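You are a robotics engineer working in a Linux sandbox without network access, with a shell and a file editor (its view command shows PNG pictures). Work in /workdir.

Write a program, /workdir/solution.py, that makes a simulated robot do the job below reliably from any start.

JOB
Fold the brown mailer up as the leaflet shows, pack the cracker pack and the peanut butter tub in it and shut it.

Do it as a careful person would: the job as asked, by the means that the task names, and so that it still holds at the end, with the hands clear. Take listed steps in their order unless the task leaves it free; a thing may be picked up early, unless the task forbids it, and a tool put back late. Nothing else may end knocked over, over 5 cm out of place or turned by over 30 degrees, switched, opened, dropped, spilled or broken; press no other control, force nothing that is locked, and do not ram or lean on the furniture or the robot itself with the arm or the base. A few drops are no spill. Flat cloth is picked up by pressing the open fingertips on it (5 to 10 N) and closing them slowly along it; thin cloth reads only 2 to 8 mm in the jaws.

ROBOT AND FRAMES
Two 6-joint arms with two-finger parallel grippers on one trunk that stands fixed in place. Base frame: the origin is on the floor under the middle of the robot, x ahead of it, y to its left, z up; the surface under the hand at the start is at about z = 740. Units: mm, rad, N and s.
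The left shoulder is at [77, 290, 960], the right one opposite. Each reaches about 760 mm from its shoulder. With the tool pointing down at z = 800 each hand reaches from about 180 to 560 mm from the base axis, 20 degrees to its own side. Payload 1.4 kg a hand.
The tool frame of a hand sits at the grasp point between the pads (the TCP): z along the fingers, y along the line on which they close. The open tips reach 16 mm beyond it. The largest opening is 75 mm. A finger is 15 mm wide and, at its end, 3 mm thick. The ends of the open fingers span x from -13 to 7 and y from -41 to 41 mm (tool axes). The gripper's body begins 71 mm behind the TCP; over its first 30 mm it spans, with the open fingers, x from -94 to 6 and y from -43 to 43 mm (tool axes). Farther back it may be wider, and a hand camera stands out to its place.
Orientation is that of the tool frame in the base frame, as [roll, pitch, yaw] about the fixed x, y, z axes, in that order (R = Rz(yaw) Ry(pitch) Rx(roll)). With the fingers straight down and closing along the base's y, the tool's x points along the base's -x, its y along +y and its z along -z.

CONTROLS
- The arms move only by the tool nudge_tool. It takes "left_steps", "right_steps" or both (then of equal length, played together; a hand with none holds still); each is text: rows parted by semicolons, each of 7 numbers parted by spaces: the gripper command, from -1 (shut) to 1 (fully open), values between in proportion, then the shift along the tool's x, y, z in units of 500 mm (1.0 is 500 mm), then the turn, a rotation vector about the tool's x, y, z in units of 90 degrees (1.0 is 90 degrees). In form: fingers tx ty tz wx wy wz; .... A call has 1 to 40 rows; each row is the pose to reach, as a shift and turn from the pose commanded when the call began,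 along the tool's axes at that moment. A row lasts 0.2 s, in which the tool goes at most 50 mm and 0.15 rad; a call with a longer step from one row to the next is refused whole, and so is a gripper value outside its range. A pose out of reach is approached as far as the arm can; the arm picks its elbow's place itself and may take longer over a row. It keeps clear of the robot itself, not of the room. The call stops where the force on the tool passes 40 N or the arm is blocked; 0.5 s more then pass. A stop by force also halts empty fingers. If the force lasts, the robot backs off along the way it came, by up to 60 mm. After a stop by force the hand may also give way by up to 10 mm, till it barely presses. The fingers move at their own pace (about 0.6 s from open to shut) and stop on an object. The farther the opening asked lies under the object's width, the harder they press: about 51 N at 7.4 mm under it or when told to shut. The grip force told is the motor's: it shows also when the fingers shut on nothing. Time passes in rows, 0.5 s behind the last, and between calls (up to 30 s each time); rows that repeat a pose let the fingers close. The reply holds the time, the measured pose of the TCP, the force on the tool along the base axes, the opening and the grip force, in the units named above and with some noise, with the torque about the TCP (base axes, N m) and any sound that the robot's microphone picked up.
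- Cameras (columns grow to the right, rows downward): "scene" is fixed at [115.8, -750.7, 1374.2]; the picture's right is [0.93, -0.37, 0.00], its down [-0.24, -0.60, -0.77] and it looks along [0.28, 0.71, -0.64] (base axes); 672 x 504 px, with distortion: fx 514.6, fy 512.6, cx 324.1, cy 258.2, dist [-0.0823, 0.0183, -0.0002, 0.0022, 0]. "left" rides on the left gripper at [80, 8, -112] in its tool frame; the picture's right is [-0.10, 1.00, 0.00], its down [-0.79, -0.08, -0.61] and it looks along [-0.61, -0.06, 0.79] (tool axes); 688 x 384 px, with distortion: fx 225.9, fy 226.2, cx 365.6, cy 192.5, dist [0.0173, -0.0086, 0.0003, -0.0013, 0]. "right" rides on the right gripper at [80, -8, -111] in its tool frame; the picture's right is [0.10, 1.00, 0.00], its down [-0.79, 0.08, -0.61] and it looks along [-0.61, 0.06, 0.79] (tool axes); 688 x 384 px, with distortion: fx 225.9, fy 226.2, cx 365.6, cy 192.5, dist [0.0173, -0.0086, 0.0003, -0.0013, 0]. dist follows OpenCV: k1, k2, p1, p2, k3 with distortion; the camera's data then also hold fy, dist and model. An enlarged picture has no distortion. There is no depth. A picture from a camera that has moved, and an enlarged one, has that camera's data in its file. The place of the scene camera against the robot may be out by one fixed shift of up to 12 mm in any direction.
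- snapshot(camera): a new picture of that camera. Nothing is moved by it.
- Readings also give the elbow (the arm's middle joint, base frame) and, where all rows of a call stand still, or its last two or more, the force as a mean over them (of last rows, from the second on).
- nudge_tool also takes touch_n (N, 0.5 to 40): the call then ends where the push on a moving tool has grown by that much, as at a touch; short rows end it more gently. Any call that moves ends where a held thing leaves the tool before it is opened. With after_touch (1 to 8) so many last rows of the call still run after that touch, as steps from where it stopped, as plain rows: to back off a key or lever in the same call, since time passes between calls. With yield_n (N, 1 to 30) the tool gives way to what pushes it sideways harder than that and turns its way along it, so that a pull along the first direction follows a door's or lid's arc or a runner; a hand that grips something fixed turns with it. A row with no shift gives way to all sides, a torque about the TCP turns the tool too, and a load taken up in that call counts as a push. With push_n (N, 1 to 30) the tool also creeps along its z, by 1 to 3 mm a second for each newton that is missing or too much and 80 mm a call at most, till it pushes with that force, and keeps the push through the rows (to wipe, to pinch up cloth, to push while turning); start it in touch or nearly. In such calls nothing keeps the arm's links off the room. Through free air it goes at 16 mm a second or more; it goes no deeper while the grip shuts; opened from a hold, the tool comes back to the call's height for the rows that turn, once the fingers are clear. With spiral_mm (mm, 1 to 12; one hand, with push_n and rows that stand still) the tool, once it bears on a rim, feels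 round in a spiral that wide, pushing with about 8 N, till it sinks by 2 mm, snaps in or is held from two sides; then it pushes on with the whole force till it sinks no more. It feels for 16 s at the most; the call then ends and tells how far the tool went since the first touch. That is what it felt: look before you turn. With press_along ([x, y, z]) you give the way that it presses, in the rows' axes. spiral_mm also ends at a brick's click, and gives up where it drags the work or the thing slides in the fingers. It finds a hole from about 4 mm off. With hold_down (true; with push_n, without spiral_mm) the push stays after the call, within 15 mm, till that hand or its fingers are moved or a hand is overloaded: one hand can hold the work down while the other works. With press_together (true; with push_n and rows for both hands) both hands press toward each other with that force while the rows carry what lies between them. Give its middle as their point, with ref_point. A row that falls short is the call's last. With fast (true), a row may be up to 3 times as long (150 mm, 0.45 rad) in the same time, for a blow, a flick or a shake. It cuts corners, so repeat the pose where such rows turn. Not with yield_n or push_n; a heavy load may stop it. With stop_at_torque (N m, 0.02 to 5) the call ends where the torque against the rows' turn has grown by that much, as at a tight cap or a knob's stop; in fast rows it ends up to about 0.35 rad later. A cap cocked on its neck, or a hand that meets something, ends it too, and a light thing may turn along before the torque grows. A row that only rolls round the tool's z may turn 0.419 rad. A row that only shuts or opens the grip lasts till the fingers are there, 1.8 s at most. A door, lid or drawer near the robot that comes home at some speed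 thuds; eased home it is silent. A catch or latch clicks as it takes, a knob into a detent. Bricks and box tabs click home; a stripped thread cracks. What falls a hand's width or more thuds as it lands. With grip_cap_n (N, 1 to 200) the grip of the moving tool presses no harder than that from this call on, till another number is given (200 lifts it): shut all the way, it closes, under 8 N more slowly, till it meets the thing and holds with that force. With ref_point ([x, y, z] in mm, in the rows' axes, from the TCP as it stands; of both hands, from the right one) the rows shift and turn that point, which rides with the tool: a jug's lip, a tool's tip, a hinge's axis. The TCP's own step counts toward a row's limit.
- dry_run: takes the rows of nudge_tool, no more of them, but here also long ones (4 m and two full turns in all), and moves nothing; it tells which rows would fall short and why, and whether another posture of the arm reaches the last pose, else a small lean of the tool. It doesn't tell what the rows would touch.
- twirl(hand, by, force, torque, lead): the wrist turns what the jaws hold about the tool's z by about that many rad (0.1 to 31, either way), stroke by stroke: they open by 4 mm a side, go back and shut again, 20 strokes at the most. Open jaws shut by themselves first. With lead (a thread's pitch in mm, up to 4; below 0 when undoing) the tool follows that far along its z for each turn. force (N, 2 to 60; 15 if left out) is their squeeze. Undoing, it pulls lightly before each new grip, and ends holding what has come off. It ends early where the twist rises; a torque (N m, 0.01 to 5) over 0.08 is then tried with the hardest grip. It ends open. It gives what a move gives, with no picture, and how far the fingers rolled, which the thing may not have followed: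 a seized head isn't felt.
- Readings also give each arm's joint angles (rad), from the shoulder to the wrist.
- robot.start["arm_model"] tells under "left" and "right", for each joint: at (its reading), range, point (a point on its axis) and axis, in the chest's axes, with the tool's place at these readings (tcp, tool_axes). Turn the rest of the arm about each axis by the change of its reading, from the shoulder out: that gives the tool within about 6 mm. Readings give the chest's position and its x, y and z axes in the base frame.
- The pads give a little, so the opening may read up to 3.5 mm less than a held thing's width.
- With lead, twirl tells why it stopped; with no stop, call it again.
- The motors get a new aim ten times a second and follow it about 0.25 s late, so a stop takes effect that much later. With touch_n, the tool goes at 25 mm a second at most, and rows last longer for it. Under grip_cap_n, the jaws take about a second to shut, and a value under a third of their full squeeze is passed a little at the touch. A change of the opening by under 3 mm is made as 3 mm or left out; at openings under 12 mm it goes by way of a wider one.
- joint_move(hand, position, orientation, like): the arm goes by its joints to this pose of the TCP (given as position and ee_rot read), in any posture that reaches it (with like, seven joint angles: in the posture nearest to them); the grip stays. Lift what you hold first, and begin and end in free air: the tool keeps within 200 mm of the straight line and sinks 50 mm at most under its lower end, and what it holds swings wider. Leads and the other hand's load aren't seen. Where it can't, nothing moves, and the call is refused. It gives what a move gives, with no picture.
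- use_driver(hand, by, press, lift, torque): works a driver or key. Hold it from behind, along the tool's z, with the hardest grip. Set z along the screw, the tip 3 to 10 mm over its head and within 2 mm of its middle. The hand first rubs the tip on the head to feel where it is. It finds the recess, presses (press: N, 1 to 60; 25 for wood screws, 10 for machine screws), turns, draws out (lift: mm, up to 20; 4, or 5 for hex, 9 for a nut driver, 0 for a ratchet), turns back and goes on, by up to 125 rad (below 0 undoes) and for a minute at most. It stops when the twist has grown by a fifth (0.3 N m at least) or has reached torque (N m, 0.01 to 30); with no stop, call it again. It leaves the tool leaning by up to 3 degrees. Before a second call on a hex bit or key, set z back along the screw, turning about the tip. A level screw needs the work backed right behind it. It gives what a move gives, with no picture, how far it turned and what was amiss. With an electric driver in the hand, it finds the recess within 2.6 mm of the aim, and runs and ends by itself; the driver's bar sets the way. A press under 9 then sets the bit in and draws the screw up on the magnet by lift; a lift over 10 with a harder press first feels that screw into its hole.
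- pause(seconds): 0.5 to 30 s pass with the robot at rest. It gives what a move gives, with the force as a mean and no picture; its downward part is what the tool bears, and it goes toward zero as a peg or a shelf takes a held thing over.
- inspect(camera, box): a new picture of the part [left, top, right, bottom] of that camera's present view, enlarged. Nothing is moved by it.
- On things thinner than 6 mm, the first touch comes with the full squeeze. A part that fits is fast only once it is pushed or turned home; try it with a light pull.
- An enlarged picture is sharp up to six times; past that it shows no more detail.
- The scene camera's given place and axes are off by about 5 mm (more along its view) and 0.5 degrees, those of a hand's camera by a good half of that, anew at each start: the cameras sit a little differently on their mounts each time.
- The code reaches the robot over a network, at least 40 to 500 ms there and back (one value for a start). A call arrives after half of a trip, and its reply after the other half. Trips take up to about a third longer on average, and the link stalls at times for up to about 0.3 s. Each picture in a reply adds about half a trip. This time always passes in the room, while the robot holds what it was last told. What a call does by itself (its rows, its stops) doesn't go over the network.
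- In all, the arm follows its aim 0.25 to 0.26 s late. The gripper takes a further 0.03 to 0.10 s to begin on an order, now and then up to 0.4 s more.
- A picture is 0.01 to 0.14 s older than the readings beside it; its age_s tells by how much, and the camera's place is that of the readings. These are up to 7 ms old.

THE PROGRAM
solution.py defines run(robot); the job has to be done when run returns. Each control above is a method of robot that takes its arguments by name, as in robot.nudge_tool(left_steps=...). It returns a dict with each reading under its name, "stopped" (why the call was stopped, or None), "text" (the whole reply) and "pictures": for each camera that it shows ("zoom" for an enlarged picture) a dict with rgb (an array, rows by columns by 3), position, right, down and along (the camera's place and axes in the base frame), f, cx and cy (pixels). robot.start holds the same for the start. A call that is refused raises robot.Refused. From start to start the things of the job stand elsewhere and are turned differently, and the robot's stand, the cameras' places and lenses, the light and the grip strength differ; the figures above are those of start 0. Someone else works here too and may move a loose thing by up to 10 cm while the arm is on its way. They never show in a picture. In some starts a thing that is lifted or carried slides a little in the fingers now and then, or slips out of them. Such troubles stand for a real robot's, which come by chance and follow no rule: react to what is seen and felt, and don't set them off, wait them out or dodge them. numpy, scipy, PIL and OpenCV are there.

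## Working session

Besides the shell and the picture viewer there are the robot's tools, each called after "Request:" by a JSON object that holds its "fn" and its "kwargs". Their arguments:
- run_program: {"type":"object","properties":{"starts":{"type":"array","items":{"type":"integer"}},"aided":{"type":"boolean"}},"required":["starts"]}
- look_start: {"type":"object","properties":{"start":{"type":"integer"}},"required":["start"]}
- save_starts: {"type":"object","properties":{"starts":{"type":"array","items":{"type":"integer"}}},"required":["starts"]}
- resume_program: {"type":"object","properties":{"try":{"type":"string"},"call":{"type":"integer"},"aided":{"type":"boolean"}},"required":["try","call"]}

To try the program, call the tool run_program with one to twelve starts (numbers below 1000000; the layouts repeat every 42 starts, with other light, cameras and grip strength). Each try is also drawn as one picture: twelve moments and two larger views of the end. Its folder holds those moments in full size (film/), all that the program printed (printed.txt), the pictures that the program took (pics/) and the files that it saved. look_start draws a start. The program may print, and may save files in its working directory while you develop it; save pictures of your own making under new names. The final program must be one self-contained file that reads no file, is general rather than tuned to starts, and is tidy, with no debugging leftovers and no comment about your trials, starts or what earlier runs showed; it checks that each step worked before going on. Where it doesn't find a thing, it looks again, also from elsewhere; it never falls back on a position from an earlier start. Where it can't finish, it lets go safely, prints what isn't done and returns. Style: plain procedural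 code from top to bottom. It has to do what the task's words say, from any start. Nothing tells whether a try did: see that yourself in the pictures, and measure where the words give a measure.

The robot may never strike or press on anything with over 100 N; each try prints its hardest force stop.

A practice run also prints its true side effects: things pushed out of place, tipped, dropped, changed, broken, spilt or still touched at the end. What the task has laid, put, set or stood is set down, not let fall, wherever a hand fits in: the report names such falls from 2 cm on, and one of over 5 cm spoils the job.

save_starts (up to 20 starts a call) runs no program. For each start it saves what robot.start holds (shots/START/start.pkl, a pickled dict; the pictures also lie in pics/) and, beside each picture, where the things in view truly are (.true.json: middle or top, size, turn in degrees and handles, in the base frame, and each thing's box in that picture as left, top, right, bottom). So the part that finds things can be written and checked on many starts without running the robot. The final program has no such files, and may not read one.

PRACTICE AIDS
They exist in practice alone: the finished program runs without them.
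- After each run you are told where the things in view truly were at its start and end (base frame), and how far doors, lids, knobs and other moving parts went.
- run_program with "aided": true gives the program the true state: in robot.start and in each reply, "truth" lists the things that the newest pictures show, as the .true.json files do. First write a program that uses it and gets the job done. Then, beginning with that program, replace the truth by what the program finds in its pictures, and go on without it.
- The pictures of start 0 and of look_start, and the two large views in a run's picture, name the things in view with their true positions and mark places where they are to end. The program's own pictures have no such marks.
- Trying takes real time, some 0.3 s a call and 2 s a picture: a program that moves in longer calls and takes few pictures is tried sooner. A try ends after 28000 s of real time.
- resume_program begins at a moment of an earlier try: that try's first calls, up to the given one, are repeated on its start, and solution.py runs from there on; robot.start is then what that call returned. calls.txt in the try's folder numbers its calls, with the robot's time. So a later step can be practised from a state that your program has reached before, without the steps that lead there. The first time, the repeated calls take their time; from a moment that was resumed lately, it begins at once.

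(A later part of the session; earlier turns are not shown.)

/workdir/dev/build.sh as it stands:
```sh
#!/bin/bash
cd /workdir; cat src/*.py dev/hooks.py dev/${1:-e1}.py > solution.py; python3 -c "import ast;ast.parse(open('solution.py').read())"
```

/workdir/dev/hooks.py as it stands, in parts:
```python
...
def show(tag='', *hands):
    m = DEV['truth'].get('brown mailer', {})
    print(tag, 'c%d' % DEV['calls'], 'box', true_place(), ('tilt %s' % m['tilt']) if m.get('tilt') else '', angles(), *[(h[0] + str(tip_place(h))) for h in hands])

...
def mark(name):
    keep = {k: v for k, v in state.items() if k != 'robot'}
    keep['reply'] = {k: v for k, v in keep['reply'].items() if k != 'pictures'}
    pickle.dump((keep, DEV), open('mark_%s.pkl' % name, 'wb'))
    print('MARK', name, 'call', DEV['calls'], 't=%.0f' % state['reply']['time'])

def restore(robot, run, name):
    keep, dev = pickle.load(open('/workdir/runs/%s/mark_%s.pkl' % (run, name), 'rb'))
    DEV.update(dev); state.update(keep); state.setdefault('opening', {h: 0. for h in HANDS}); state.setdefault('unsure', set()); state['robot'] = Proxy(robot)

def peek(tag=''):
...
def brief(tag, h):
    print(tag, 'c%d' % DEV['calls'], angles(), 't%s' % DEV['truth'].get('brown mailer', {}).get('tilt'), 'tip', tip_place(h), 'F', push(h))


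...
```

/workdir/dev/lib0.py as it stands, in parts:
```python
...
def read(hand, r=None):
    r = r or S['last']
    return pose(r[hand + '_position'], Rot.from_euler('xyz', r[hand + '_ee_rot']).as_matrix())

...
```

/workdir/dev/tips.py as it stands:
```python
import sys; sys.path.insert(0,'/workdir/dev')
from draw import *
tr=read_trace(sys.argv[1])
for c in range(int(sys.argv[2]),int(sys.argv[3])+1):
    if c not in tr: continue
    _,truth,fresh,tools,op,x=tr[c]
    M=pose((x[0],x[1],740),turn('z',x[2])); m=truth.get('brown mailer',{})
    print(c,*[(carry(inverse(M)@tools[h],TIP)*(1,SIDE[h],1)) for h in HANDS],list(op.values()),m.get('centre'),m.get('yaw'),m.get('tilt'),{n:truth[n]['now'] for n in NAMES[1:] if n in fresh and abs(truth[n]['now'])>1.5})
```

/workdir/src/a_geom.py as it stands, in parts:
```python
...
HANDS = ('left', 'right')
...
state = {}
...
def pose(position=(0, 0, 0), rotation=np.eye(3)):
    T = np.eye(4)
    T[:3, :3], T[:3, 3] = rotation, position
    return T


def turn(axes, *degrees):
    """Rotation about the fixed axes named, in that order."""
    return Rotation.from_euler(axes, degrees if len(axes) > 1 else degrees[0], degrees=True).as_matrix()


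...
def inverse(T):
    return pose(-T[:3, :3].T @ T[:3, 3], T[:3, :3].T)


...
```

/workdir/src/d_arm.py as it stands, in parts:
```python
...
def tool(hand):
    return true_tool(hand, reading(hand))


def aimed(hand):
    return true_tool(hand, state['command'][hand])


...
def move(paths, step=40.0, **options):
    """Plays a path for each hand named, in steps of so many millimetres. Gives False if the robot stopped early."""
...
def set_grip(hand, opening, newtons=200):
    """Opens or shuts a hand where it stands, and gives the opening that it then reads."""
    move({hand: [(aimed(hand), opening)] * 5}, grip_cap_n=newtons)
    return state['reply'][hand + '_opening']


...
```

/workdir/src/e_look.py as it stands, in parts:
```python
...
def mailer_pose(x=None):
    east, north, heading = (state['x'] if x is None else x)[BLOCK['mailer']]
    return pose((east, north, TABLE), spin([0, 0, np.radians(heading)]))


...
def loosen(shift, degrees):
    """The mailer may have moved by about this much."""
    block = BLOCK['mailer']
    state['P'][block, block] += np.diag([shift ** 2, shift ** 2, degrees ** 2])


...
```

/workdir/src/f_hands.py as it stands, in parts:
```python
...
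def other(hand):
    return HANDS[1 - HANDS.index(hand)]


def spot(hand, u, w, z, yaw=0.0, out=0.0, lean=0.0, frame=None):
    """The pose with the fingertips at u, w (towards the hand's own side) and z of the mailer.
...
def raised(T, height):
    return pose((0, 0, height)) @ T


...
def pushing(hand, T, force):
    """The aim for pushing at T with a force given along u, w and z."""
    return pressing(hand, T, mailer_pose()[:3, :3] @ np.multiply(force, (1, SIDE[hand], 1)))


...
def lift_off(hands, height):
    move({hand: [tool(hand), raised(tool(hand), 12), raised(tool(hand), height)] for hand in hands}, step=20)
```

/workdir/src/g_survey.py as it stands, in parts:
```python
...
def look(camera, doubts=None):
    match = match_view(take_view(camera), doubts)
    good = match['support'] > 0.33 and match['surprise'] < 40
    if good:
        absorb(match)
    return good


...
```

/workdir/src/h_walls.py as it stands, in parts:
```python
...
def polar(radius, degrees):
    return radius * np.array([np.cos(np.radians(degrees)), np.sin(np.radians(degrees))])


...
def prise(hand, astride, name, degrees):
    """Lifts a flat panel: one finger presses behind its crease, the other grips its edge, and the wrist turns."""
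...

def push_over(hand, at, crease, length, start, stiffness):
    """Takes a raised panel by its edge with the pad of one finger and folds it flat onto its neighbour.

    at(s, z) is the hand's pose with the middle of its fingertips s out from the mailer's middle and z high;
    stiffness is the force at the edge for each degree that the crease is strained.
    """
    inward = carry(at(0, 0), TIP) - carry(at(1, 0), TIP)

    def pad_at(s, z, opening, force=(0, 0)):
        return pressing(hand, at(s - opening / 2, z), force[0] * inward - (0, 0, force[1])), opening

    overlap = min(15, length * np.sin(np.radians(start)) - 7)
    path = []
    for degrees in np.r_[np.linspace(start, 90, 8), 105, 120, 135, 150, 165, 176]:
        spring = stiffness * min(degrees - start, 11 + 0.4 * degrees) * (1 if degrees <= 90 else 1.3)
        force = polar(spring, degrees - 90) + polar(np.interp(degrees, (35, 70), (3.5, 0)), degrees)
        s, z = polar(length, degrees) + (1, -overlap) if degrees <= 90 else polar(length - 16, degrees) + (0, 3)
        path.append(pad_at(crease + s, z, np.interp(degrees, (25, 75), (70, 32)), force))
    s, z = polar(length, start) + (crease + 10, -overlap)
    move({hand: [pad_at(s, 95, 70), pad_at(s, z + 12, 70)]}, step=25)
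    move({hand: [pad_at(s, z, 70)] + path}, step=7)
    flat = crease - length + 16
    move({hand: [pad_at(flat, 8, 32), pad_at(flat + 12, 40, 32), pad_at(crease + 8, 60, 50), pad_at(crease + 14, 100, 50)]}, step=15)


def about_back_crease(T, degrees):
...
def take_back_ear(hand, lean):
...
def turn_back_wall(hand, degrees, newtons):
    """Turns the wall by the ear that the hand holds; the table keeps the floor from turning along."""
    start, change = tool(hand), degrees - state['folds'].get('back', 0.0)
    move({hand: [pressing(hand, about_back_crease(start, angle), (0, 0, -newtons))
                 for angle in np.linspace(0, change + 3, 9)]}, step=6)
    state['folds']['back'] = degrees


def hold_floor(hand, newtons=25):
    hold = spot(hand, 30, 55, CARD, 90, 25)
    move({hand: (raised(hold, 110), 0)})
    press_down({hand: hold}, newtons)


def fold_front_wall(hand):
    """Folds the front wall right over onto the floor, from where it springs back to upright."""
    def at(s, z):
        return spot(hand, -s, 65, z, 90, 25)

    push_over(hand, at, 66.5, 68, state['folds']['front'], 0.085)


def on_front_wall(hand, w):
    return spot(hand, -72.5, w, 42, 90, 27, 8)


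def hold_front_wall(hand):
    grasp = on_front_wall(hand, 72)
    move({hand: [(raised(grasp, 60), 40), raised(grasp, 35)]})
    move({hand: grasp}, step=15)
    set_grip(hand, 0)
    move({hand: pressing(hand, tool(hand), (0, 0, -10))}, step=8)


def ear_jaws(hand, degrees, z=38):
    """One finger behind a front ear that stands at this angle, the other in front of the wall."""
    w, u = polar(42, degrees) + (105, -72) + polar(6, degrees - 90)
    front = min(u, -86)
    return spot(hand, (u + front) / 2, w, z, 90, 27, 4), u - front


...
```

```bash
cd /workdir; python3 - <<'EOF'
import re
s=open('src/h_walls.py').read()
s=s.replace("def push_over(hand, at, crease, length, start, stiffness):","def push_over(hand, at, crease, length, start, stiffness, newtons=0, dwell=0):")
s=s.replace("""    flat = crease - length + 16
""","""    flat = crease - length + 16
    if newtons:
        move({hand: [pad_at(flat + 4, 5, 32, (0, newtons))] * dwell}, step=6); brief('pressed', hand)
""")
s=s.replace("def fold_front_wall(hand):","def fold_front_wall(hand, newtons, dwell):").replace("state['folds']['front'], 0.085)","state['folds']['front'], 0.085, newtons, dwell)")
open('src/h_walls.py','w').write(s)
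EOF
cat > dev/e1.py <<'EOF'

def run(robot):
    restore(robot,'033_start16','pre')
    move({'left':spot('left',0,220,130,30,10,10)})
    prise('right',spot('right',-101,50,1.5,90,0,2.2),'front',50); show('prised')
    loosen(3,1); state['folds']['front']=18; look('right',{'front':10})
    move({'right':(spot('right',-100,90,110,90,20),0)})
    hold_floor('left')
    mark('held')
    fold_front_wall('right',18,10); show('front'); state['folds']['front']=90
    mark('front')
    state['robot'].pause(seconds=20); show('later')
EOF
dev/build.sh
```

```text
(no output)
```

Request:
{"fn": "resume_program", "kwargs": {"try": "033_start16", "call": 72, "aided": true}}

```text
start 16: the program ran to its end; ended at 196 s after 21 calls; force stops 0; side effects: taster is still touched; picture: runs/047_start16/film.png
truly, at the start (base frame, mm): brown mailer middle [317.0, -63.0, 741.0], turned -121.0 degrees; cracker pack middle [428.0, -468.0, 749.0], turned 176.0 degrees; brown mailer inside top [321.0, -65.0, 743.0], turned -121.0 degrees; peanut butter tub middle [460.0, 274.0, 752.0], turned -111.0 degrees; brown mailer left front ear middle [302.0, 104.0, 741.0], turned to -0.0 degrees (shut 90.0, open 0.0); brown mailer left outer wall middle [392.0, 60.0, 741.0], turned to 0.0 degrees (shut 90.0, open 0.0); brown mailer left wall top middle [411.0, 92.0, 741.0], turned to 0.0 degrees (shut 90.0, open 0.0); brown mailer left inner wall middle [431.0, 124.0, 741.0], turned to 0.0 degrees (shut 90.0, open 0.0); brown mailer front wall middle [231.0, -10.0, 741.0], turned to 0.0 degrees (shut 90.0, open 0.0); brown mailer right outer wall middle [243.0, -185.0, 741.0], turned to 0.0 degrees (shut 90.0, open 0.0); brown mailer right back ear middle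 [333.0, -230.0, 741.0], turned to 0.0 degrees (shut 90.0, open 0.0); brown mailer left back ear middle [473.0, 1.0, 741.0], turned to 0.0 degrees (shut 90.0, open 0.0); brown mailer right wall top middle [223.0, -217.0, 741.0], turned to 0.0 degrees (shut 90.0, open 0.0); brown mailer right inner wall middle [204.0, -249.0, 741.0], turned to 0.0 degrees (shut 90.0, open 0.0); brown mailer right front ear middle [162.0, -126.0, 741.0], turned to -0.0 degrees (shut 90.0, open 0.0); brown mailer back wall middle [404.0, -115.0, 741.0], turned to -0.0 degrees (shut 90.0, open 0.0)
truly, at the end (base frame, mm): brown mailer middle [366.0, -49.0, 741.0], turned -87.0 degrees; cracker pack middle [428.0, -468.0, 749.0], turned 176.0 degrees; brown mailer inside top [370.0, -49.0, 743.0], turned -87.0 degrees; peanut butter tub middle [460.0, 274.0, 752.0], turned -111.0 degrees; brown mailer left back ear middle [437.0, 60.0, 785.0], turned to 88.7 degrees (shut 90.0, open 0.0); brown mailer left outer wall middle [359.0, 94.0, 741.0], turned to 0.0 degrees (shut 90.0, open 0.0); brown mailer back wall middle [461.0, -44.0, 762.0], turned to 35.6 degrees (shut 90.0, open 0.0); brown mailer right front ear middle [288.0, -180.0, 776.0], turned to -42.7 degrees (shut 90.0, open 0.0); brown mailer front wall middle [302.0, -53.0, 776.0], turned to 93.6 degrees (shut 90.0, open 0.0); brown mailer left wall top middle [357.0, 131.0, 742.0], turned to 0.3 degrees (shut 90.0, open 0.0); brown mailer left front ear middle [275.0, 73.0, 776.0], turned to -42.7 degrees (shut 90.0, open 0.0); brown mailer right outer wall middle [374.0, -192.0, 742.0], turned to 0.0 degrees (shut 90.0, open 0.0); brown mailer left inner wall middle [355.0, 169.0, 742.0], turned to -0.0 degrees (shut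 90.0, open 0.0); brown mailer right back ear middle [448.0, -150.0, 785.0], turned to 90.5 degrees (shut 90.0, open 0.0); brown mailer left lid wing middle [536.0, 83.0, 819.0], turned to 0.1 degrees (shut 90.0, open 0.0); brown mailer lid middle [542.0, -40.0, 819.0], turned to -0.6 degrees (shut 90.0, open 0.0)
truly, parts that move: brown mailer left front ear turns from 90 (shut) to 0 (open) degrees: -0 at the start, -78.8 to -0 on the way, -42.7 at the end; brown mailer left outer wall turns from 90 (shut) to 0 (open) degrees: 0 at the start, 0 to 0.2 on the way, 0 at the end; brown mailer left wall top turns from 90 (shut) to 0 (open) degrees: 0 at the start, 0 to 0.3 on the way, 0.3 at the end; brown mailer left inner wall turns from 90 (shut) to 0 (open) degrees: 0 at the start, 0 to 0 on the way, -0 at the end; brown mailer front wall turns from 90 (shut) to 0 (open) degrees: 0 at the start, 0 to 161.7 on the way, 93.6 at the end; brown mailer right outer wall turns from 90 (shut) to 0 (open) degrees: 0 at the start, 0 to 0.4 on the way, 0 at the end; brown mailer right back ear turns from 90 (shut) to 0 (open) degrees: 0 at the start, 0 to 90.7 on the way, 90.5 at the end; brown mailer left back ear turns from 90 (shut) to 0 (open) degrees: 0 at the start, 0 to 88.8 on the way, 88.7 at the end
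  LIMIT call 82 right [0.63, 1.12, 1.23, 1.53, 1.16, -1.15] in prise 816
prised c82 box [362. -48.   1.]  F=20 B=35 lbe=89 rbe=91
  look 83 right ok sup 0.57 surp 1 est-true [-4.   4.7  1. ] F=19(20)
MARK held call 87 t=156
pressed c91 F=162 B=36 lfe=-79 lbe=89 rfe=-79 rbe=91 t0 tip [-0.4 65.1 17.9] F [  1.9  -3.3 -28.2]
front c92 box [366. -49.   3.]  F=94 B=36 lfe=-43 lbe=89 rfe=-43 rbe=91
MARK front call 92 t=175
later c93 box [366. -49.   3.]  F=94 B=36 lfe=-43 lbe=89 rfe=-43 rbe=90
```

```bash
cd /workdir; cat > dev/e1.py <<'EOF'

def jaws(hand,w,z,opening,out,lean,u=0,down=0):
    w,z=polar(opening/2,-out)+(w,z)
    return pushing(hand,spot(hand,u,w,z,0,out,lean),(0,0,-down)),opening

def fold_front_ear(hand):
    start = state['folds'][hand + ' front ear'] - 22
    move({hand: [ear_jaws(hand, start, 100), ear_jaws(hand, start, 75)]}, step=30)
    move({hand: [ear_jaws(hand, degrees) for degrees in np.linspace(start, 165, 12)]}, step=8)
    move({hand: [(on_front_wall(hand, 64), 20)] + [(on_front_wall(hand, 64), 0)] * 3 + [(on_front_wall(hand, 64), 22)] * 2
          + [ear_jaws(hand, degrees) for degrees in (165, 150, 130, 110, 90, 70)] + [ear_jaws(hand, 70, 100)]}, step=12)

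def run(robot):
    restore(robot,'047_start16','front')
    D={'left back ear':4,'right back ear':4,'back':6,'left front ear':12,'right front ear':12,'front':8}
    state['folds'].update({'left front ear':-40,'right front ear':-40,'front':90}); loosen(4,2)
    move({'right':(spot('right',-40,150,120,50,20,0),0)})
    lift_off(['left'],110); move({'left':spot('left',-40,150,120,50,20)})
    look('right',D); look('left',D)
    for h in ('right','left'):
        o=other(h)
        hold_front_wall(o); brief('held',o)
        fold_front_ear(h); brief('ear',h)
        set_grip(o,36); lift_off([o],60); show()
    move({k:(spot(k,-40,150,120,50,20,0),0) for k in HANDS})
    state['folds'].update({'left front ear':92,'right front ear':92}); loosen(3,2)
    look('left',D); look('right',D); show()
    mark('fronts')
    D={'back':6,'front':4}
    h='right'
    for g in HANDS: move({g:(spot(g,-20,170,120,20,20,0),36)})
    print(take_back_ear('right',0)); turn_back_wall('right',62,5); brief('62','right')
    loosen(2,1); look('left',D)
    print(take_back_ear('left',3)); set_grip('right',36); move({'right':[raised(tool('right'),45),spot('right',-20,200,130,0,20,15)]},step=20)
    turn_back_wall('left',89,15); brief('90','left')
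    loosen(2,1); look('right',D); show()
    mark('kept')
    keep=aimed('left')
    pivot=mailer_pose()@pose((0,108,0))
    move({'left':pivot@pose(rotation=turn('x',-5))@inverse(pivot)@keep},step=5); brief('roll','left')
    move({h:[jaws(h,275,90,0,35,5),jaws(h,272,22,0,35,5)]},step=25)
    move({h:[jaws(h,265,7,0,35,5),jaws(h,234,7,0,35,5)]},step=8); brief('under',h)
    move({'left':keep,h:jaws(h,232,20,0,35,5)},step=5); brief('down',h)
    for k in [(228,45,10,35,10),(212,75,40,35,15),(190,100,60,35,25),(160,118,75,35,30),(125,125,75,35,30),(95,120,75,35,30)]:
        move({h:jaws(h,*k)},step=8); brief(k[:2],h)
    mark('up')
    for k in [(75,105,75,35,30),(62,85,70,30,30),(57,66,64,20,30),(60,50,58,12,30,0,2),(68,38,50,5,30,0,3),(75,30,42,0,30,0,4),(83,24,32,-3,30,0,5),(92,21,20,-3,30,0,6),(100,18,8,-3,30,0,6)]:
        move({h:jaws(h,*k)},step=6,grip_cap_n=15); brief(k[:2],h); print('    ',state['reply'][h+'_opening'],state['reply'][h+'_grip_force'])
    print(set_grip(h,0)); brief('sq',h)
    print(set_grip(h,40)); brief('open',h)
    lift_off([h],90)
    peek()
EOF
dev/build.sh
```

```text
(no output)
```

Request:
{"fn": "resume_program", "kwargs": {"try": "047_start16", "call": 92, "aided": true}}

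```text
start 16: the program ran to its end; ended at 291 s after 66 calls; force stops 0; side effects: none; picture: runs/048_start16/film.png
truly, at the start (base frame, mm): brown mailer middle [317.0, -63.0, 741.0], turned -121.0 degrees; cracker pack middle [428.0, -468.0, 749.0], turned 176.0 degrees; brown mailer inside top [321.0, -65.0, 743.0], turned -121.0 degrees; peanut butter tub middle [460.0, 274.0, 752.0], turned -111.0 degrees; brown mailer left front ear middle [302.0, 104.0, 741.0], turned to -0.0 degrees (shut 90.0, open 0.0); brown mailer left outer wall middle [392.0, 60.0, 741.0], turned to 0.0 degrees (shut 90.0, open 0.0); brown mailer left wall top middle [411.0, 92.0, 741.0], turned to 0.0 degrees (shut 90.0, open 0.0); brown mailer left inner wall middle [431.0, 124.0, 741.0], turned to 0.0 degrees (shut 90.0, open 0.0); brown mailer front wall middle [231.0, -10.0, 741.0], turned to 0.0 degrees (shut 90.0, open 0.0); brown mailer right outer wall middle [243.0, -185.0, 741.0], turned to 0.0 degrees (shut 90.0, open 0.0); brown mailer right back ear middle [333.0, -230.0, 741.0], turned to 0.0 degrees (shut 90.0, open 0.0); brown mailer left back ear middle [473.0, 1.0, 741.0], turned to 0.0 degrees (shut 90.0, open 0.0); brown mailer right wall top middle [223.0, -217.0, 741.0], turned to 0.0 degrees (shut 90.0, open 0.0); brown mailer right inner wall middle [204.0, -249.0, 741.0], turned to 0.0 degrees (shut 90.0, open 0.0); brown mailer right front ear middle [162.0, -126.0, 741.0], turned to -0.0 degrees (shut 90.0, open 0.0); brown mailer back wall middle [404.0, -115.0, 741.0], turned to -0.0 degrees (shut 90.0, open 0.0)
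truly, at the end (base frame, mm): brown mailer middle [505.0, -203.0, 742.0], turned -172.0 degrees; cracker pack middle [428.0, -468.0, 749.0], turned 176.0 degrees; brown mailer inside top [505.0, -207.0, 743.0], turned -172.0 degrees; peanut butter tub middle [460.0, 274.0, 752.0], turned -111.0 degrees; brown mailer right front ear middle [387.0, -180.0, 775.0], turned to 73.7 degrees (shut 90.0, open 0.0); brown mailer right wall top middle [326.0, -227.0, 746.0], turned to 0.6 degrees (shut 90.0, open 0.0); brown mailer right outer wall middle [363.0, -222.0, 743.0], turned to 3.3 degrees (shut 90.0, open 0.0); brown mailer right inner wall middle [289.0, -232.0, 748.0], turned to 0.4 degrees (shut 90.0, open 0.0); brown mailer right back ear middle [412.0, -294.0, 785.0], turned to 90.4 degrees (shut 90.0, open 0.0); brown mailer front wall middle [496.0, -136.0, 776.0], turned to 89.4 degrees (shut 90.0, open 0.0); brown mailer back wall middle [518.0, -297.0, 761.0], turned to 33.6 degrees (shut 90.0, open 0.0); brown mailer right lid wing middle [407.0, -397.0, 815.0], turned to 0.6 degrees (shut 90.0, open 0.0); brown mailer left front ear middle [603.0, -152.0, 775.0], turned to 91.7 degrees (shut 90.0, open 0.0); brown mailer lid middle [529.0, -380.0, 814.0], turned to -1.3 degrees (shut 90.0, open 0.0); brown mailer left back ear middle [620.0, -265.0, 785.0], turned to 87.9 degrees (shut 90.0, open 0.0); brown mailer left outer wall middle [646.0, -183.0, 742.0], turned to 0.0 degrees (shut 90.0, open 0.0)
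truly, parts that move: brown mailer left front ear turns from 90 (shut) to 0 (open) degrees: -0 at the start, -78.8 to 165.7 on the way, 91.7 at the end; brown mailer left outer wall turns from 90 (shut) to 0 (open) degrees: 0 at the start, 0 to 2.7 on the way, 0 at the end; brown mailer left wall top turns from 90 (shut) to 0 (open) degrees: 0 at the start, 0 to 0.3 on the way, 0.2 at the end; brown mailer left inner wall turns from 90 (shut) to 0 (open) degrees: 0 at the start, -0.1 to 0 on the way, -0.1 at the end; brown mailer front wall turns from 90 (shut) to 0 (open) degrees: 0 at the start, 0 to 161.7 on the way, 89.4 at the end; brown mailer right outer wall turns from 90 (shut) to 0 (open) degrees: 0 at the start, -0.1 to 19.2 on the way, 3.3 at the end; brown mailer right back ear turns from 90 (shut) to 0 (open) degrees: 0 at the start, 0 to 111.6 on the way, 90.4 at the end; brown mailer left back ear turns from 90 (shut) to 0 (open) degrees: 0 at the start, 0 to 88.8 on the way, 87.9 at the end
alse
90 c133 F=89 B=33 L=-2 lfe=92 lbe=88 rfe=74 rbe=88 ro=4 t24 tip [ -8.8 136.3   4.7] F [-0.3 -0.4 -5.1]
 c134 box [ 489. -217.  -82.] tilt 24 F=89 B=33 L=-2 lfe=92 lbe=88 rfe=74 rbe=88 ro=4
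MARK kept call 134 t=258
roll c135 F=89 B=33 L=-2 lfe=92 lbe=88 rfe=74 rbe=88 ro=4 t24 tip [ -8.2 137.5   4.7] F [ 1.  -1.7 -9.3]
under c137 F=89 B=33 lfe=92 lbe=88 rfe=74 rbe=112 ro=5 t26 tip [ -3.1 234.9   6.8] F [ 0.4 -0.3 -0.1]
down c138 F=89 B=33 lfe=92 lbe=88 rfe=74 rbe=105 ro=5 t26 tip [ -2.3 233.4  17.9] F [ 0.3 -0.3  0.2]
(228, 45) c139 F=89 B=33 lfe=92 lbe=88 rfe=74 rbe=91 ro=5 t26 tip [ -0.8 232.   40.2] F [0.2 0.1 0.5]
(212, 75) c140 F=89 B=33 lfe=92 lbe=88 rfe=74 rbe=91 ro=5 t26 tip [  0.2 228.3  62.2] F [ 0.3 -0.   0.2]
(190, 100) c141 F=89 B=33 lfe=92 lbe=88 rfe=74 rbe=91 ro=5 t26 tip [ -0.3 216.3  81.3] F [ 0.8 -1.  -1. ]
(160, 118) c142 F=89 B=33 lfe=92 lbe=88 rfe=74 rbe=91 ro=5 t26 tip [ -0.2 191.2  96.3] F [ 0.7 -0.7 -1. ]
(125, 125) c143 F=89 B=33 lfe=92 lbe=88 rfe=74 rbe=91 ro=5 t26 tip [  0.  155.5 103.4] F [-0.2  0.2  0.2]
(95, 120) c144 F=89 B=33 lfe=92 lbe=88 rfe=74 rbe=91 ro=5 t26 tip [  1.3 125.5 101.1] F [ 0.9 -0.9 -1.5]
MARK up call 144 t=273
(75, 105) c145 F=89 B=33 lfe=92 lbe=88 rfe=74 rbe=91 ro=5 t26 tip [  1.7 106.2  85.8] F [ 1.  -1.2 -1.8]
     74.9 0.1
(62, 85) c146 F=89 B=33 lfe=92 lbe=88 rfe=74 rbe=91 ro=5 t24 tip [-1.3 92.5 67.1] F [-0.1  0.1  0.4]
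     69.2 0.1
(57, 66) c147 F=89 B=33 lfe=92 lbe=88 rfe=74 rbe=91 ro=5 t22 tip [ 0.6 88.1 57.2] F [ 1.7 -1.4 -3.4]
     63.1 0.0
(60, 50) c148 F=89 B=33 lfe=92 lbe=88 rfe=74 rbe=91 ro=5 t14 tip [-7.5 91.6 39.2] F [ 0.2 -0.  -0.8]
     57.0 0.1
(68, 38) c149 F=89 B=33 lfe=92 lbe=88 rfe=74 rbe=91 ro=4 t10 tip [-12.   98.5  28.3] F [ 0.6 -0.2 -1.4]
     50.9 0.0
(75, 30) c150 F=89 B=33 lfe=92 lbe=88 rfe=74 rbe=91 ro=4 t6 tip [-15.5 101.9  20.4] F [-0.4  0.2  0.9]
     43.3 0.0
(83, 24) c151 F=89 B=33 lfe=92 lbe=88 rfe=74 rbe=91 ro=4 t2 tip [-19.6 105.3  12.8] F [-0.3  0.2  0.9]
     34.2 0.1
(92, 21) c152 F=89 B=33 lfe=92 lbe=88 rfe=74 rbe=90 ro=3 t0 tip [-21.  106.9   8.9] F [ 0.5  0.4 -2. ]
     22.4 0.1
(100, 18) c153 F=89 B=33 lfe=92 lbe=88 rfe=74 rbe=90 t0 tip [-21.2 106.7   7.5] F [ 1.5  0.7 -4.2]
     10.6 0.2
0.0
sq c154 F=89 B=34 lfe=92 lbe=88 rfe=74 rbe=90 t0 tip [-19.4 106.8   7.4] F [ 1.3  0.6 -3.9]
39.9
open c155 F=89 B=34 lfe=92 lbe=88 rfe=74 rbe=90 t0 tip [-20.1 110.8   7.1] F [ 0.5 -0.  -2.7]
PEEK  c158 box [ 505. -203.  -82.]  F=89 B=34 lfe=92 lbe=88 rfe=74 rbe=90 ro=3
```

```bash
cd /workdir; cut -c1-170 runs/048*/printed.txt | head -32
```

```text
  look 96 right ok sup 0.68 surp 3 est-true [-4.2  5.   1.1] lbe=88(89) rbe=91(90) B=36(36) lfe=-43(-43) rfe=-42(-43) F=94(94)
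  look 97 left ok sup 0.71 surp 1 est-true [-4.9  4.8  1.3] lbe=88(89) rbe=91(90) B=35(36) lfe=-42(-43) rfe=-43(-43) F=95(94)
held c101 F=83 B=35 lfe=-42 lbe=89 rfe=-42 rbe=90 t0 tip [-75.   72.4  42.5] F [  0.6  -0.4 -10.4]
ear c104 F=83 B=35 lfe=-42 lbe=89 rfe=90 rbe=90 t0 tip [-63.2 126.   98.2] F [-0.3  0.4  2.7]
 c106 box [364. -45.   6.]  F=83 B=35 lfe=-41 lbe=89 rfe=90 rbe=90
held c110 F=83 B=35 lfe=-41 lbe=89 rfe=90 rbe=90 t0 tip [-73.4  75.   41.2] F [-0.3  0.  -8.9]
ear c113 F=83 B=35 lfe=93 lbe=89 rfe=90 rbe=90 t0 tip [-61.1 125.7  97.9] F [-0.3  0.5  1.4]
 c115 box [339. -65.  -4.] tilt 24 F=81 B=35 lfe=92 lbe=89 rfe=81 rbe=90
 c118 box [ 414. -153.  -33.] tilt 34 F=69 B=34 lfe=92 lbe=89 lo=3 rfe=80 rbe=90
MARK fronts call 118 t=230
True
62 c125 F=89 B=31 L=-2 lfe=92 lbe=88 rfe=80 rbe=88 ro=19 t19 tip [ 53.9 101.8  65.1] F [  3.9  -0.8 -13.2]
False
90 c133 F=89 B=33 L=-2 lfe=92 lbe=88 rfe=74 rbe=88 ro=4 t24 tip [ -8.8 136.3   4.7] F [-0.3 -0.4 -5.1]
 c134 box [ 489. -217.  -82.] tilt 24 F=89 B=33 L=-2 lfe=92 lbe=88 rfe=74 rbe=88 ro=4
MARK kept call 134 t=258
roll c135 F=89 B=33 L=-2 lfe=92 lbe=88 rfe=74 rbe=88 ro=4 t24 tip [ -8.2 137.5   4.7] F [ 1.  -1.7 -9.3]
under c137 F=89 B=33 lfe=92 lbe=88 rfe=74 rbe=112 ro=5 t26 tip [ -3.1 234.9   6.8] F [ 0.4 -0.3 -0.1]
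down c138 F=89 B=33 lfe=92 lbe=88 rfe=74 rbe=105 ro=5 t26 tip [ -2.3 233.4  17.9] F [ 0.3 -0.3  0.2]
(228, 45) c139 F=89 B=33 lfe=92 lbe=88 rfe=74 rbe=91 ro=5 t26 tip [ -0.8 232.   40.2] F [0.2 0.1 0.5]
(212, 75) c140 F=89 B=33 lfe=92 lbe=88 rfe=74 rbe=91 ro=5 t26 tip [  0.2 228.3  62.2] F [ 0.3 -0.   0.2]
(190, 100) c141 F=89 B=33 lfe=92 lbe=88 rfe=74 rbe=91 ro=5 t26 tip [ -0.3 216.3  81.3] F [ 0.8 -1.  -1. ]
(160, 118) c142 F=89 B=33 lfe=92 lbe=88 rfe=74 rbe=91 ro=5 t26 tip [ -0.2 191.2  96.3] F [ 0.7 -0.7 -1. ]
(125, 125) c143 F=89 B=33 lfe=92 lbe=88 rfe=74 rbe=91 ro=5 t26 tip [  0.  155.5 103.4] F [-0.2  0.2  0.2]
(95, 120) c144 F=89 B=33 lfe=92 lbe=88 rfe=74 rbe=91 ro=5 t26 tip [  1.3 125.5 101.1] F [ 0.9 -0.9 -1.5]
MARK up call 144 t=273
(75, 105) c145 F=89 B=33 lfe=92 lbe=88 rfe=74 rbe=91 ro=5 t26 tip [  1.7 106.2  85.8] F [ 1.  -1.2 -1.8]
     74.9 0.1
(62, 85) c146 F=89 B=33 lfe=92 lbe=88 rfe=74 rbe=91 ro=5 t24 tip [-1.3 92.5 67.1] F [-0.1  0.1  0.4]
     69.2 0.1
(57, 66) c147 F=89 B=33 lfe=92 lbe=88 rfe=74 rbe=91 ro=5 t22 tip [ 0.6 88.1 57.2] F [ 1.7 -1.4 -3.4]
     63.1 0.0
```

```bash
cd /workdir; python3 dev/tips.py 048 110 118 | cut -c1-260; python3 dev/draw.py 048 113,115 frt 1.5 "(-60,-50,60)"
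```

```text
110 [-92.2 100.6  82.7] [-73.4  75.   41.2] [36.5, 2.3] [370.0, -54.0, 742.0] -91.0 0 {'front': 82.7, 'back': 34.9, 'left front ear': -40.7, 'left back ear': 88.7, 'right front ear': 89.6, 'right back ear': 89.8}
111 [-112.   118.1   77.4] [-73.5  74.7  41.2] [0.0, 2.3] [370.0, -54.0, 742.0] -91.0 0 {'front': 82.7, 'back': 34.9, 'left front ear': -40.6, 'left back ear': 88.7, 'right front ear': 89.6, 'right back ear': 89.8}
112 [-67.5  71.6  38. ] [-73.4  75.   41.2] [30.8, 2.3] [370.0, -54.0, 742.0] -91.0 0 {'front': 82.7, 'back': 34.9, 'left front ear': 165.7, 'left back ear': 88.7, 'right front ear': 89.6, 'right back ear': 89.8}
113 [-61.1 125.7  97.9] [-74.1  74.9  41.3] [51.3, 2.3] [368.0, -53.0, 742.0] -90.0 0 {'front': 82.6, 'back': 34.9, 'left front ear': 92.7, 'left back ear': 88.7, 'right front ear': 89.6, 'right back ear': 89.8}
114 [-61.3 125.9  98.2] [-93.4  88.6  28. ] [51.3, 36.5] [360.0, -62.0, 742.0] -87.0 0 {'front': 81.6, 'back': 34.5, 'left front ear': 92.5, 'left back ear': 88.7, 'right front ear': 80.8, 'right back ear': 89.8}
115 [-61.3 125.9  98.3] [-94.7  88.6  86.2] [51.3, 36.5] [339.0, -65.0, 769.0] -94.0 24 {'front': 81.4, 'back': 34.6, 'left front ear': 92.4, 'left back ear': 88.7, 'right front ear': 80.8, 'right back ear': 89.8}
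116 [-40.  149.1 120.1] [-41.4 145.3 121.5] [0.0, 2.3] [414.0, -153.0, 784.0] -123.0 34 {'front': 69.4, 'back': 34.5, 'left front ear': 92.3, 'left back ear': 88.6, 'left outer': 2.7, 'right front ear': 79.6, 'right back ear': 89.5}
117 [-40.  149.1 120.1] [-41.4 145.3 121.5] [0.0, 2.3] [414.0, -153.0, 784.0] -123.0 34 {'front': 69.4, 'back': 34.5, 'left front ear': 92.3, 'left outer': 2.7, 'right front ear': 79.6, 'right back ear': 89.5}
118 [-40.  149.1 120.1] [-41.4 145.3 121.5] [0.0, 2.3] [414.0, -153.0, 784.0] -123.0 34 {'front': 69.4, 'back': 34.5, 'left front ear': 92.3, 'left back ear': 88.6, 'left outer': 2.7, 'right front ear': 79.6, 'right back ear': 89.5}
```

View /tmp/a.png

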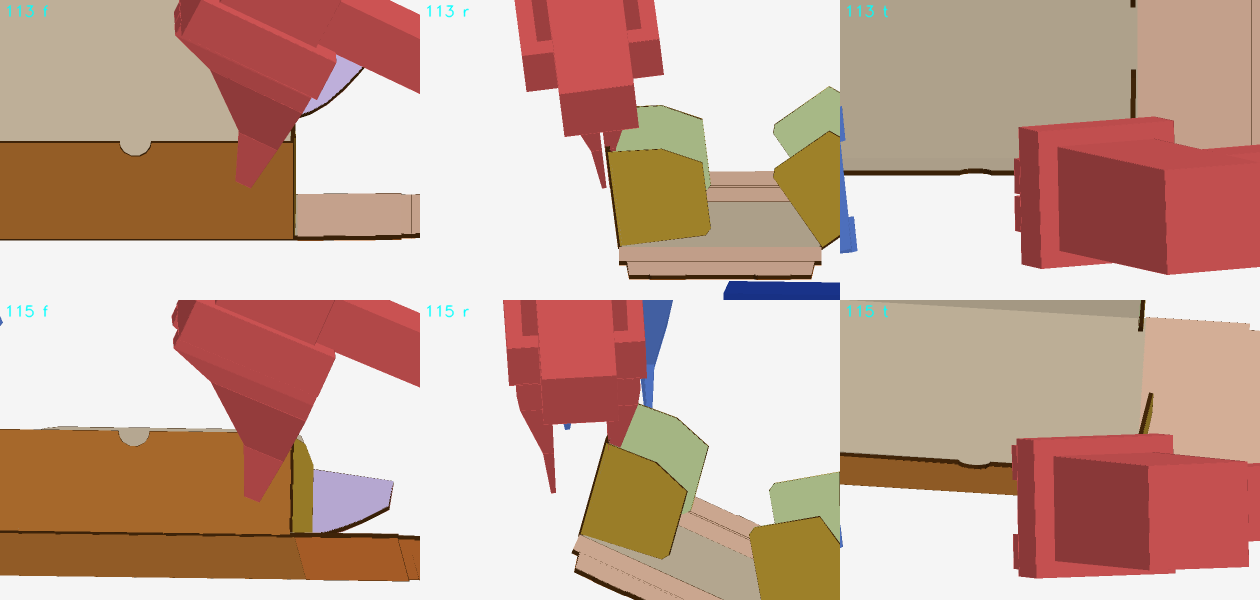

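View /workdir/runs/048_start16/film.png

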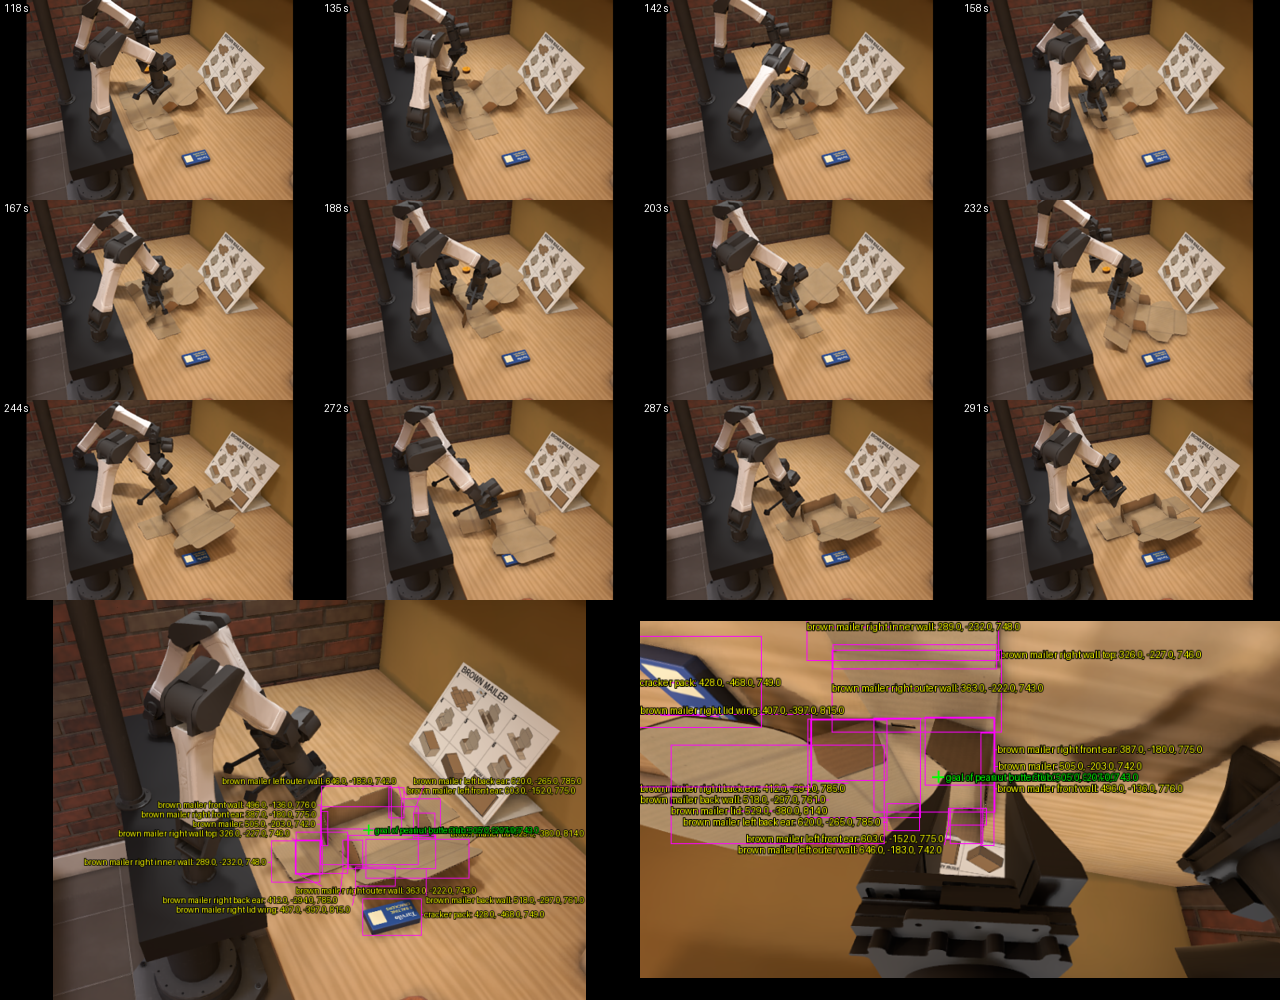

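```bash
cd /workdir
cat >> src/f_hands.py <<'EOF'


def let_go(hand, opening):
    """Takes the load off the arm, so that it doesn't spring away, and opens the hand."""
    move({hand: [tool(hand)] * 2}, step=8)
    set_grip(hand, opening)
EOF
sed -i 's/grasp = on_front_wall(hand, 72)/grasp = on_front_wall(hand, 63)/' src/h_walls.py
sed -i "s/set_grip(o,36); lift_off/let_go(o,30); lift_off/; s/set_grip('right',36); move/let_go('right',36); move/" dev/e1.py; dev/build.sh
```

```text
(no output)
```

Request:
{"fn": "resume_program", "kwargs": {"try": "047_start16", "call": 92, "aided": true}}

```text
start 16: the program ran to its end; ended at 298 s after 71 calls; force stops 0; side effects: taster left back ear is still touched; taster right inner is still touched; taster left dust is still touched; picture: runs/049_start16/film.png
truly, at the start (base frame, mm): brown mailer middle [317.0, -63.0, 741.0], turned -121.0 degrees; cracker pack middle [428.0, -468.0, 749.0], turned 176.0 degrees; brown mailer inside top [321.0, -65.0, 743.0], turned -121.0 degrees; peanut butter tub middle [460.0, 274.0, 752.0], turned -111.0 degrees; brown mailer left front ear middle [302.0, 104.0, 741.0], turned to -0.0 degrees (shut 90.0, open 0.0); brown mailer left outer wall middle [392.0, 60.0, 741.0], turned to 0.0 degrees (shut 90.0, open 0.0); brown mailer left wall top middle [411.0, 92.0, 741.0], turned to 0.0 degrees (shut 90.0, open 0.0); brown mailer left inner wall middle [431.0, 124.0, 741.0], turned to 0.0 degrees (shut 90.0, open 0.0); brown mailer front wall middle [231.0, -10.0, 741.0], turned to 0.0 degrees (shut 90.0, open 0.0); brown mailer right outer wall middle [243.0, -185.0, 741.0], turned to 0.0 degrees (shut 90.0, open 0.0); brown mailer right back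 ear middle [333.0, -230.0, 741.0], turned to 0.0 degrees (shut 90.0, open 0.0); brown mailer left back ear middle [473.0, 1.0, 741.0], turned to 0.0 degrees (shut 90.0, open 0.0); brown mailer right wall top middle [223.0, -217.0, 741.0], turned to 0.0 degrees (shut 90.0, open 0.0); brown mailer right inner wall middle [204.0, -249.0, 741.0], turned to 0.0 degrees (shut 90.0, open 0.0); brown mailer right front ear middle [162.0, -126.0, 741.0], turned to -0.0 degrees (shut 90.0, open 0.0); brown mailer back wall middle [404.0, -115.0, 741.0], turned to -0.0 degrees (shut 90.0, open 0.0)
truly, at the end (base frame, mm): brown mailer middle [372.0, -56.0, 742.0], turned -89.0 degrees; cracker pack middle [428.0, -468.0, 749.0], turned 176.0 degrees; brown mailer inside top [376.0, -56.0, 743.0], turned -89.0 degrees; peanut butter tub middle [460.0, 274.0, 752.0], turned -111.0 degrees; brown mailer left back ear middle [406.0, 51.0, 774.0], turned to 88.4 degrees (shut 90.0, open 0.0); brown mailer right inner wall middle [374.0, -170.0, 818.0], turned to 74.5 degrees (shut 90.0, open 0.0); brown mailer left front ear middle [330.0, 48.0, 778.0], turned to 91.9 degrees (shut 90.0, open 0.0); brown mailer left outer wall middle [370.0, 87.0, 742.0], turned to 0.4 degrees (shut 90.0, open 0.0); brown mailer right wall top middle [374.0, -202.0, 804.0], turned to 29.3 degrees (shut 90.0, open 0.0); brown mailer right front ear middle [333.0, -162.0, 779.0], turned to 88.6 degrees (shut 90.0, open 0.0); brown mailer right outer wall middle [374.0, -183.0, 772.0], turned to 56.8 degrees (shut 90.0, open 0.0); brown mailer left wall top middle [369.0, 125.0, 742.0], turned to 0.2 degrees (shut 90.0, open 0.0); brown mailer right back ear middle [409.0, -160.0, 775.0], turned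 to 89.7 degrees (shut 90.0, open 0.0); brown mailer left lid wing middle [438.0, 69.0, 876.0], turned to -1.6 degrees (shut 90.0, open 0.0); brown mailer right lid wing middle [442.0, -177.0, 877.0], turned to -1.4 degrees (shut 90.0, open 0.0); brown mailer back wall middle [438.0, -54.0, 777.0], turned to 91.1 degrees (shut 90.0, open 0.0)
truly, parts that move: brown mailer left front ear turns from 90 (shut) to 0 (open) degrees: -0 at the start, -42.7 to 162.6 on the way, 91.9 at the end; brown mailer left outer wall turns from 90 (shut) to 0 (open) degrees: 0 at the start, 0 to 3.8 on the way, 0.4 at the end; brown mailer left wall top turns from 90 (shut) to 0 (open) degrees: 0 at the start, 0 to 0.3 on the way, 0.2 at the end; brown mailer left inner wall turns from 90 (shut) to 0 (open) degrees: 0 at the start, 0 to 0 on the way, -0 at the end; brown mailer front wall turns from 90 (shut) to 0 (open) degrees: 0 at the start, 0 to 93.6 on the way, 83.1 at the end; brown mailer right outer wall turns from 90 (shut) to 0 (open) degrees: 0 at the start, 0 to 90.4 on the way, 56.8 at the end; brown mailer right back ear turns from 90 (shut) to 0 (open) degrees: 0 at the start, 0 to 90.8 on the way, 89.7 at the end; brown mailer left back ear turns from 90 (shut) to 0 (open) degrees: 0 at the start, 0 to 90.2 on the way, 88.4 at the end
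0.1 -1.   1. ]
(228, 45) c144 F=83 B=92 L=-4 lfe=92 lbe=90 rfe~90 rbe~89 ro=14 rt=9 ri=8 t0 tip [ -0.1 237.   38.6] F [ 0.7 -1.6 -0.4]
(212, 75) c145 F=83 B=92 L=-4 lfe=92 lbe=90 rfe~90 rbe~89 ro=25 rt=11 ri=10 t0 tip [  0.5 235.1  60.2] F [ 0.2 -1.5  0.8]
(190, 100) c146 F=83 B=92 L~-4 lfe=92 lbe=90 rfe~90 rbe~89 ro=39 rt=11 ri=10 t0 tip [  1.  221.1  80.6] F [ 1.3 -2.6 -1.9]
(160, 118) c147 F~83 B=92 L~-4 lfe=92 lbe=90 rfe=90 rbe~89 ro=58 rt=9 ri=8 t0 tip [  2.2 195.1  96. ] F [ 0.8 -1.8 -1.5]
(125, 125) c148 F~83 B=92 L~-4 lfe=92 lbe=90 rfe=90 rbe=89 ro=76 rt=8 ri=7 t0 tip [  1.8 158.8 104.1] F [ 1.1 -1.9 -2.1]
(95, 120) c149 F~83 B=92 L~-4 lfe=92 lbe=90 rfe=90 rbe=90 ro=86 rt=12 ri=12 rw=-3 t0 tip [  4.  130.  100.5] F [ 1.9 -3.2 -3.4]
MARK up call 149 t=279
(75, 105) c150 F~83 B=92 L~-4 lfe=92 lbe=90 rfe=90 rbe=90 ro=88 rt=34 ri=17 rw=-5 t0 tip [  4.5 108.4  88. ] F [ 2.7 -3.9 -5.2]
     74.9 0.0
(62, 85) c151 F~83 B=92 L~-4 lfe=92 lbe=90 rfe=90 rbe=90 ro=88 rt=36 ri=44 rw=-4 t0 tip [ 5.7 93.4 74.1] F [ 1.8 -2.7 -4.3]
     68.8 0.1
(57, 66) c152 F~83 B=92 L~-4 lfe=92 lbe=90 rfe=90 rbe=90 ro=89 rt=35 ri=62 rw=-3 t0 tip [ 9.2 85.1 64.7] F [ 2.4 -2.2 -6.9]
     65.7 0.1
(60, 50) c153 F=83 B~92 L~-4 lfe=92 lbe=90 rfe=90 rbe=90 ro=89 rt=34 ri=84 rw=-2 t0 tip [ 3.9 83.1 49. ] F [-0.2  0.9 -2.7]
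     57.0 0.2
(68, 38) c154 F=83 B=91 L~-4 lfe=92 lbe=90 rfe=90 rbe=90 ro=90 rt=32 ri=100 rw~-2 t0 tip [ 3.1 87.2 39.9] F [ 0.   1.  -3.3]
     50.9 0.2
(75, 30) c155 F=83 B=91 L~-4 lfe=92 lbe=90 rfe=90 rbe=90 ro=90 rt=34 ri=110 rw~-2 t0 tip [-0.4 89.4 30.9] F [-0.4  1.5 -2.3]
     43.7 1.4
(83, 24) c156 F=83 B=91 L~-4 lfe=92 lbe=90 rfe=90 rbe=91 ro=90 rt=35 ri=123 rw~-2 t0 tip [-4.7 93.7 21.2] F [-1.1  1.6 -0.6]
     32.3 0.2
  STOP call 157 stopped in row 2 (right hand): the held thing left the tool; the commanded pose is now the measured one
(92, 21) c157 F=83 B=91 L~-4 lfe=92 lbe=90 rfe=90 rbe=91 ro=90 rt=45 ri=124 rw~-2 t0 tip [-3.5 99.8 19.3] F [ 0. -0.  0.]
     19.8 3.4
(100, 18) c158 F=83 B=91 L~-4 lfe=92 lbe=90 rfe=90 rbe=90 ro=90 rt=57 ri=123 rw~-2 t0 tip [ -4.4 105.   16.7] F [ 0.1  0.2 -4.8]
     9.5 16.8
8.7
sq c159 F=83 B=91 L~-4 lfe=92 lbe=90 rfe=90 rbe=90 ro=90 rt=58 ri=122 rw~-2 t0 tip [ -5.  104.3  16.7] F [ 0.2  0.4 -4.8]
39.9
open c160 F=83 B=91 L~-4 lfe=92 lbe=90 rfe=90 rbe=90 ro=90 rt=49 ri=119 rw~-2 t0 tip [-10.2 105.8   9.8] F [-1.1  0.6 -0.6]
PEEK  c163 box [372. -56.   1.]  F~83 B=91 L~-4 lfe=92 lbe=88 lw=-2 rfe=89 rbe=90 ro=57 rt=29 ri=74
```

```bash
cd /workdir; cut -c1-170 runs/049*/printed.txt | head -22
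```

```text
  look 96 right ok sup 0.69 surp 2 est-true [-4.3  4.9  1.1] lbe=88(89) rbe=90(90) B=36(36) lfe=-43(-43) rfe=-42(-43) F=94(94)
  look 97 left ok sup 0.71 surp 1 est-true [-4.8  4.8  1.3] lbe=88(89) rbe=90(90) B=35(36) lfe=-42(-43) rfe=-43(-43) F=95(94)
held c101 F=82 B=35 lfe=-42 lbe=89 rfe=-42 rbe=90 t0 tip [-73.3  64.7  42.4] F [ 0.2 -0.3 -9.9]
ear c104 F=83 B=35 lfe=-42 lbe=89 rfe=90 rbe=90 t0 tip [-63.2 126.1  97.9] F [-0.2  0.3  2.2]
 c107 box [367. -47.   6.]  F=83 B=35 lfe=-41 lbe=89 rfe=90 rbe=90
held c111 F=83 B=35 lfe=-40 lbe=89 rfe=90 rbe=90 t0 tip [-73.7  66.1  40.7] F [ -0.   -0.5 -10.3]
ear c114 F=83 B=35 lfe=92 lbe=89 rfe=90 rbe=90 t0 tip [-62.8 125.9  97.1] F [-0.5  1.   3. ]
 c117 box [368. -54.   0.]  F=83 B=35 lfe=92 lbe=89 rfe=90 rbe=90
  look 119 left ok sup 0.75 surp 6 est-true [-5.2  4.7  1.4] lbe=88(89) rbe=90(90) B=34(35) lfe=91(92) rfe=92(90) F=81(83)
  look 120 right ok sup 0.71 surp 2 est-true [-5.7  4.8  1.2] lbe=88(89) rbe=90(90) B=34(35) lfe=89(92) rfe=91(90) F=84(83)
 c120 box [368. -54.   0.]  F=83 B~35 lfe=92 lbe=89 rfe=90 rbe=90
MARK fronts call 120 t=234
True
62 c128 F~83 B=65 lfe=92 lbe=89 rfe=90 rbe=89 t0 tip [ 46.4 106.7  49.9] F [ 0.7 -0.2 -5.8]
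  look 129 left ok sup 0.71 surp 0 est-true [-5.1  4.6  1.8] B=65(65) F=82(83)
True
90 c138 F=83 B=92 L=-5 lfe=92 lbe=90 rfe=90 rbe~89 t0 tip [ 22.  105.2  35.3] F [  0.7  -0.3 -14.7]
  look 139 right ok sup 0.78 surp 1 est-true [-6.9  4.5  1.6] B=88(92) F=83(83)
 c139 box [369. -54.  -1.]  F=83 B=92 L=-5 lfe=92 lbe=90 rfe=90 rbe~89
MARK kept call 139 t=265
roll c140 F=83 B=92 L~-5 lfe=92 lbe=90 lo=4 rfe=90 rbe~89 t4 tip [ 22.8 106.6  35.2] F [  2.1  -2.1 -17.7]
under c142 F=83 B=92 L=-4 lfe=92 lbe=90 lo=4 rfe~90 rbe~89 t4 tip [ -2.2 240.1   5.1] F [ 0.2 -1.8 -0.6]
```

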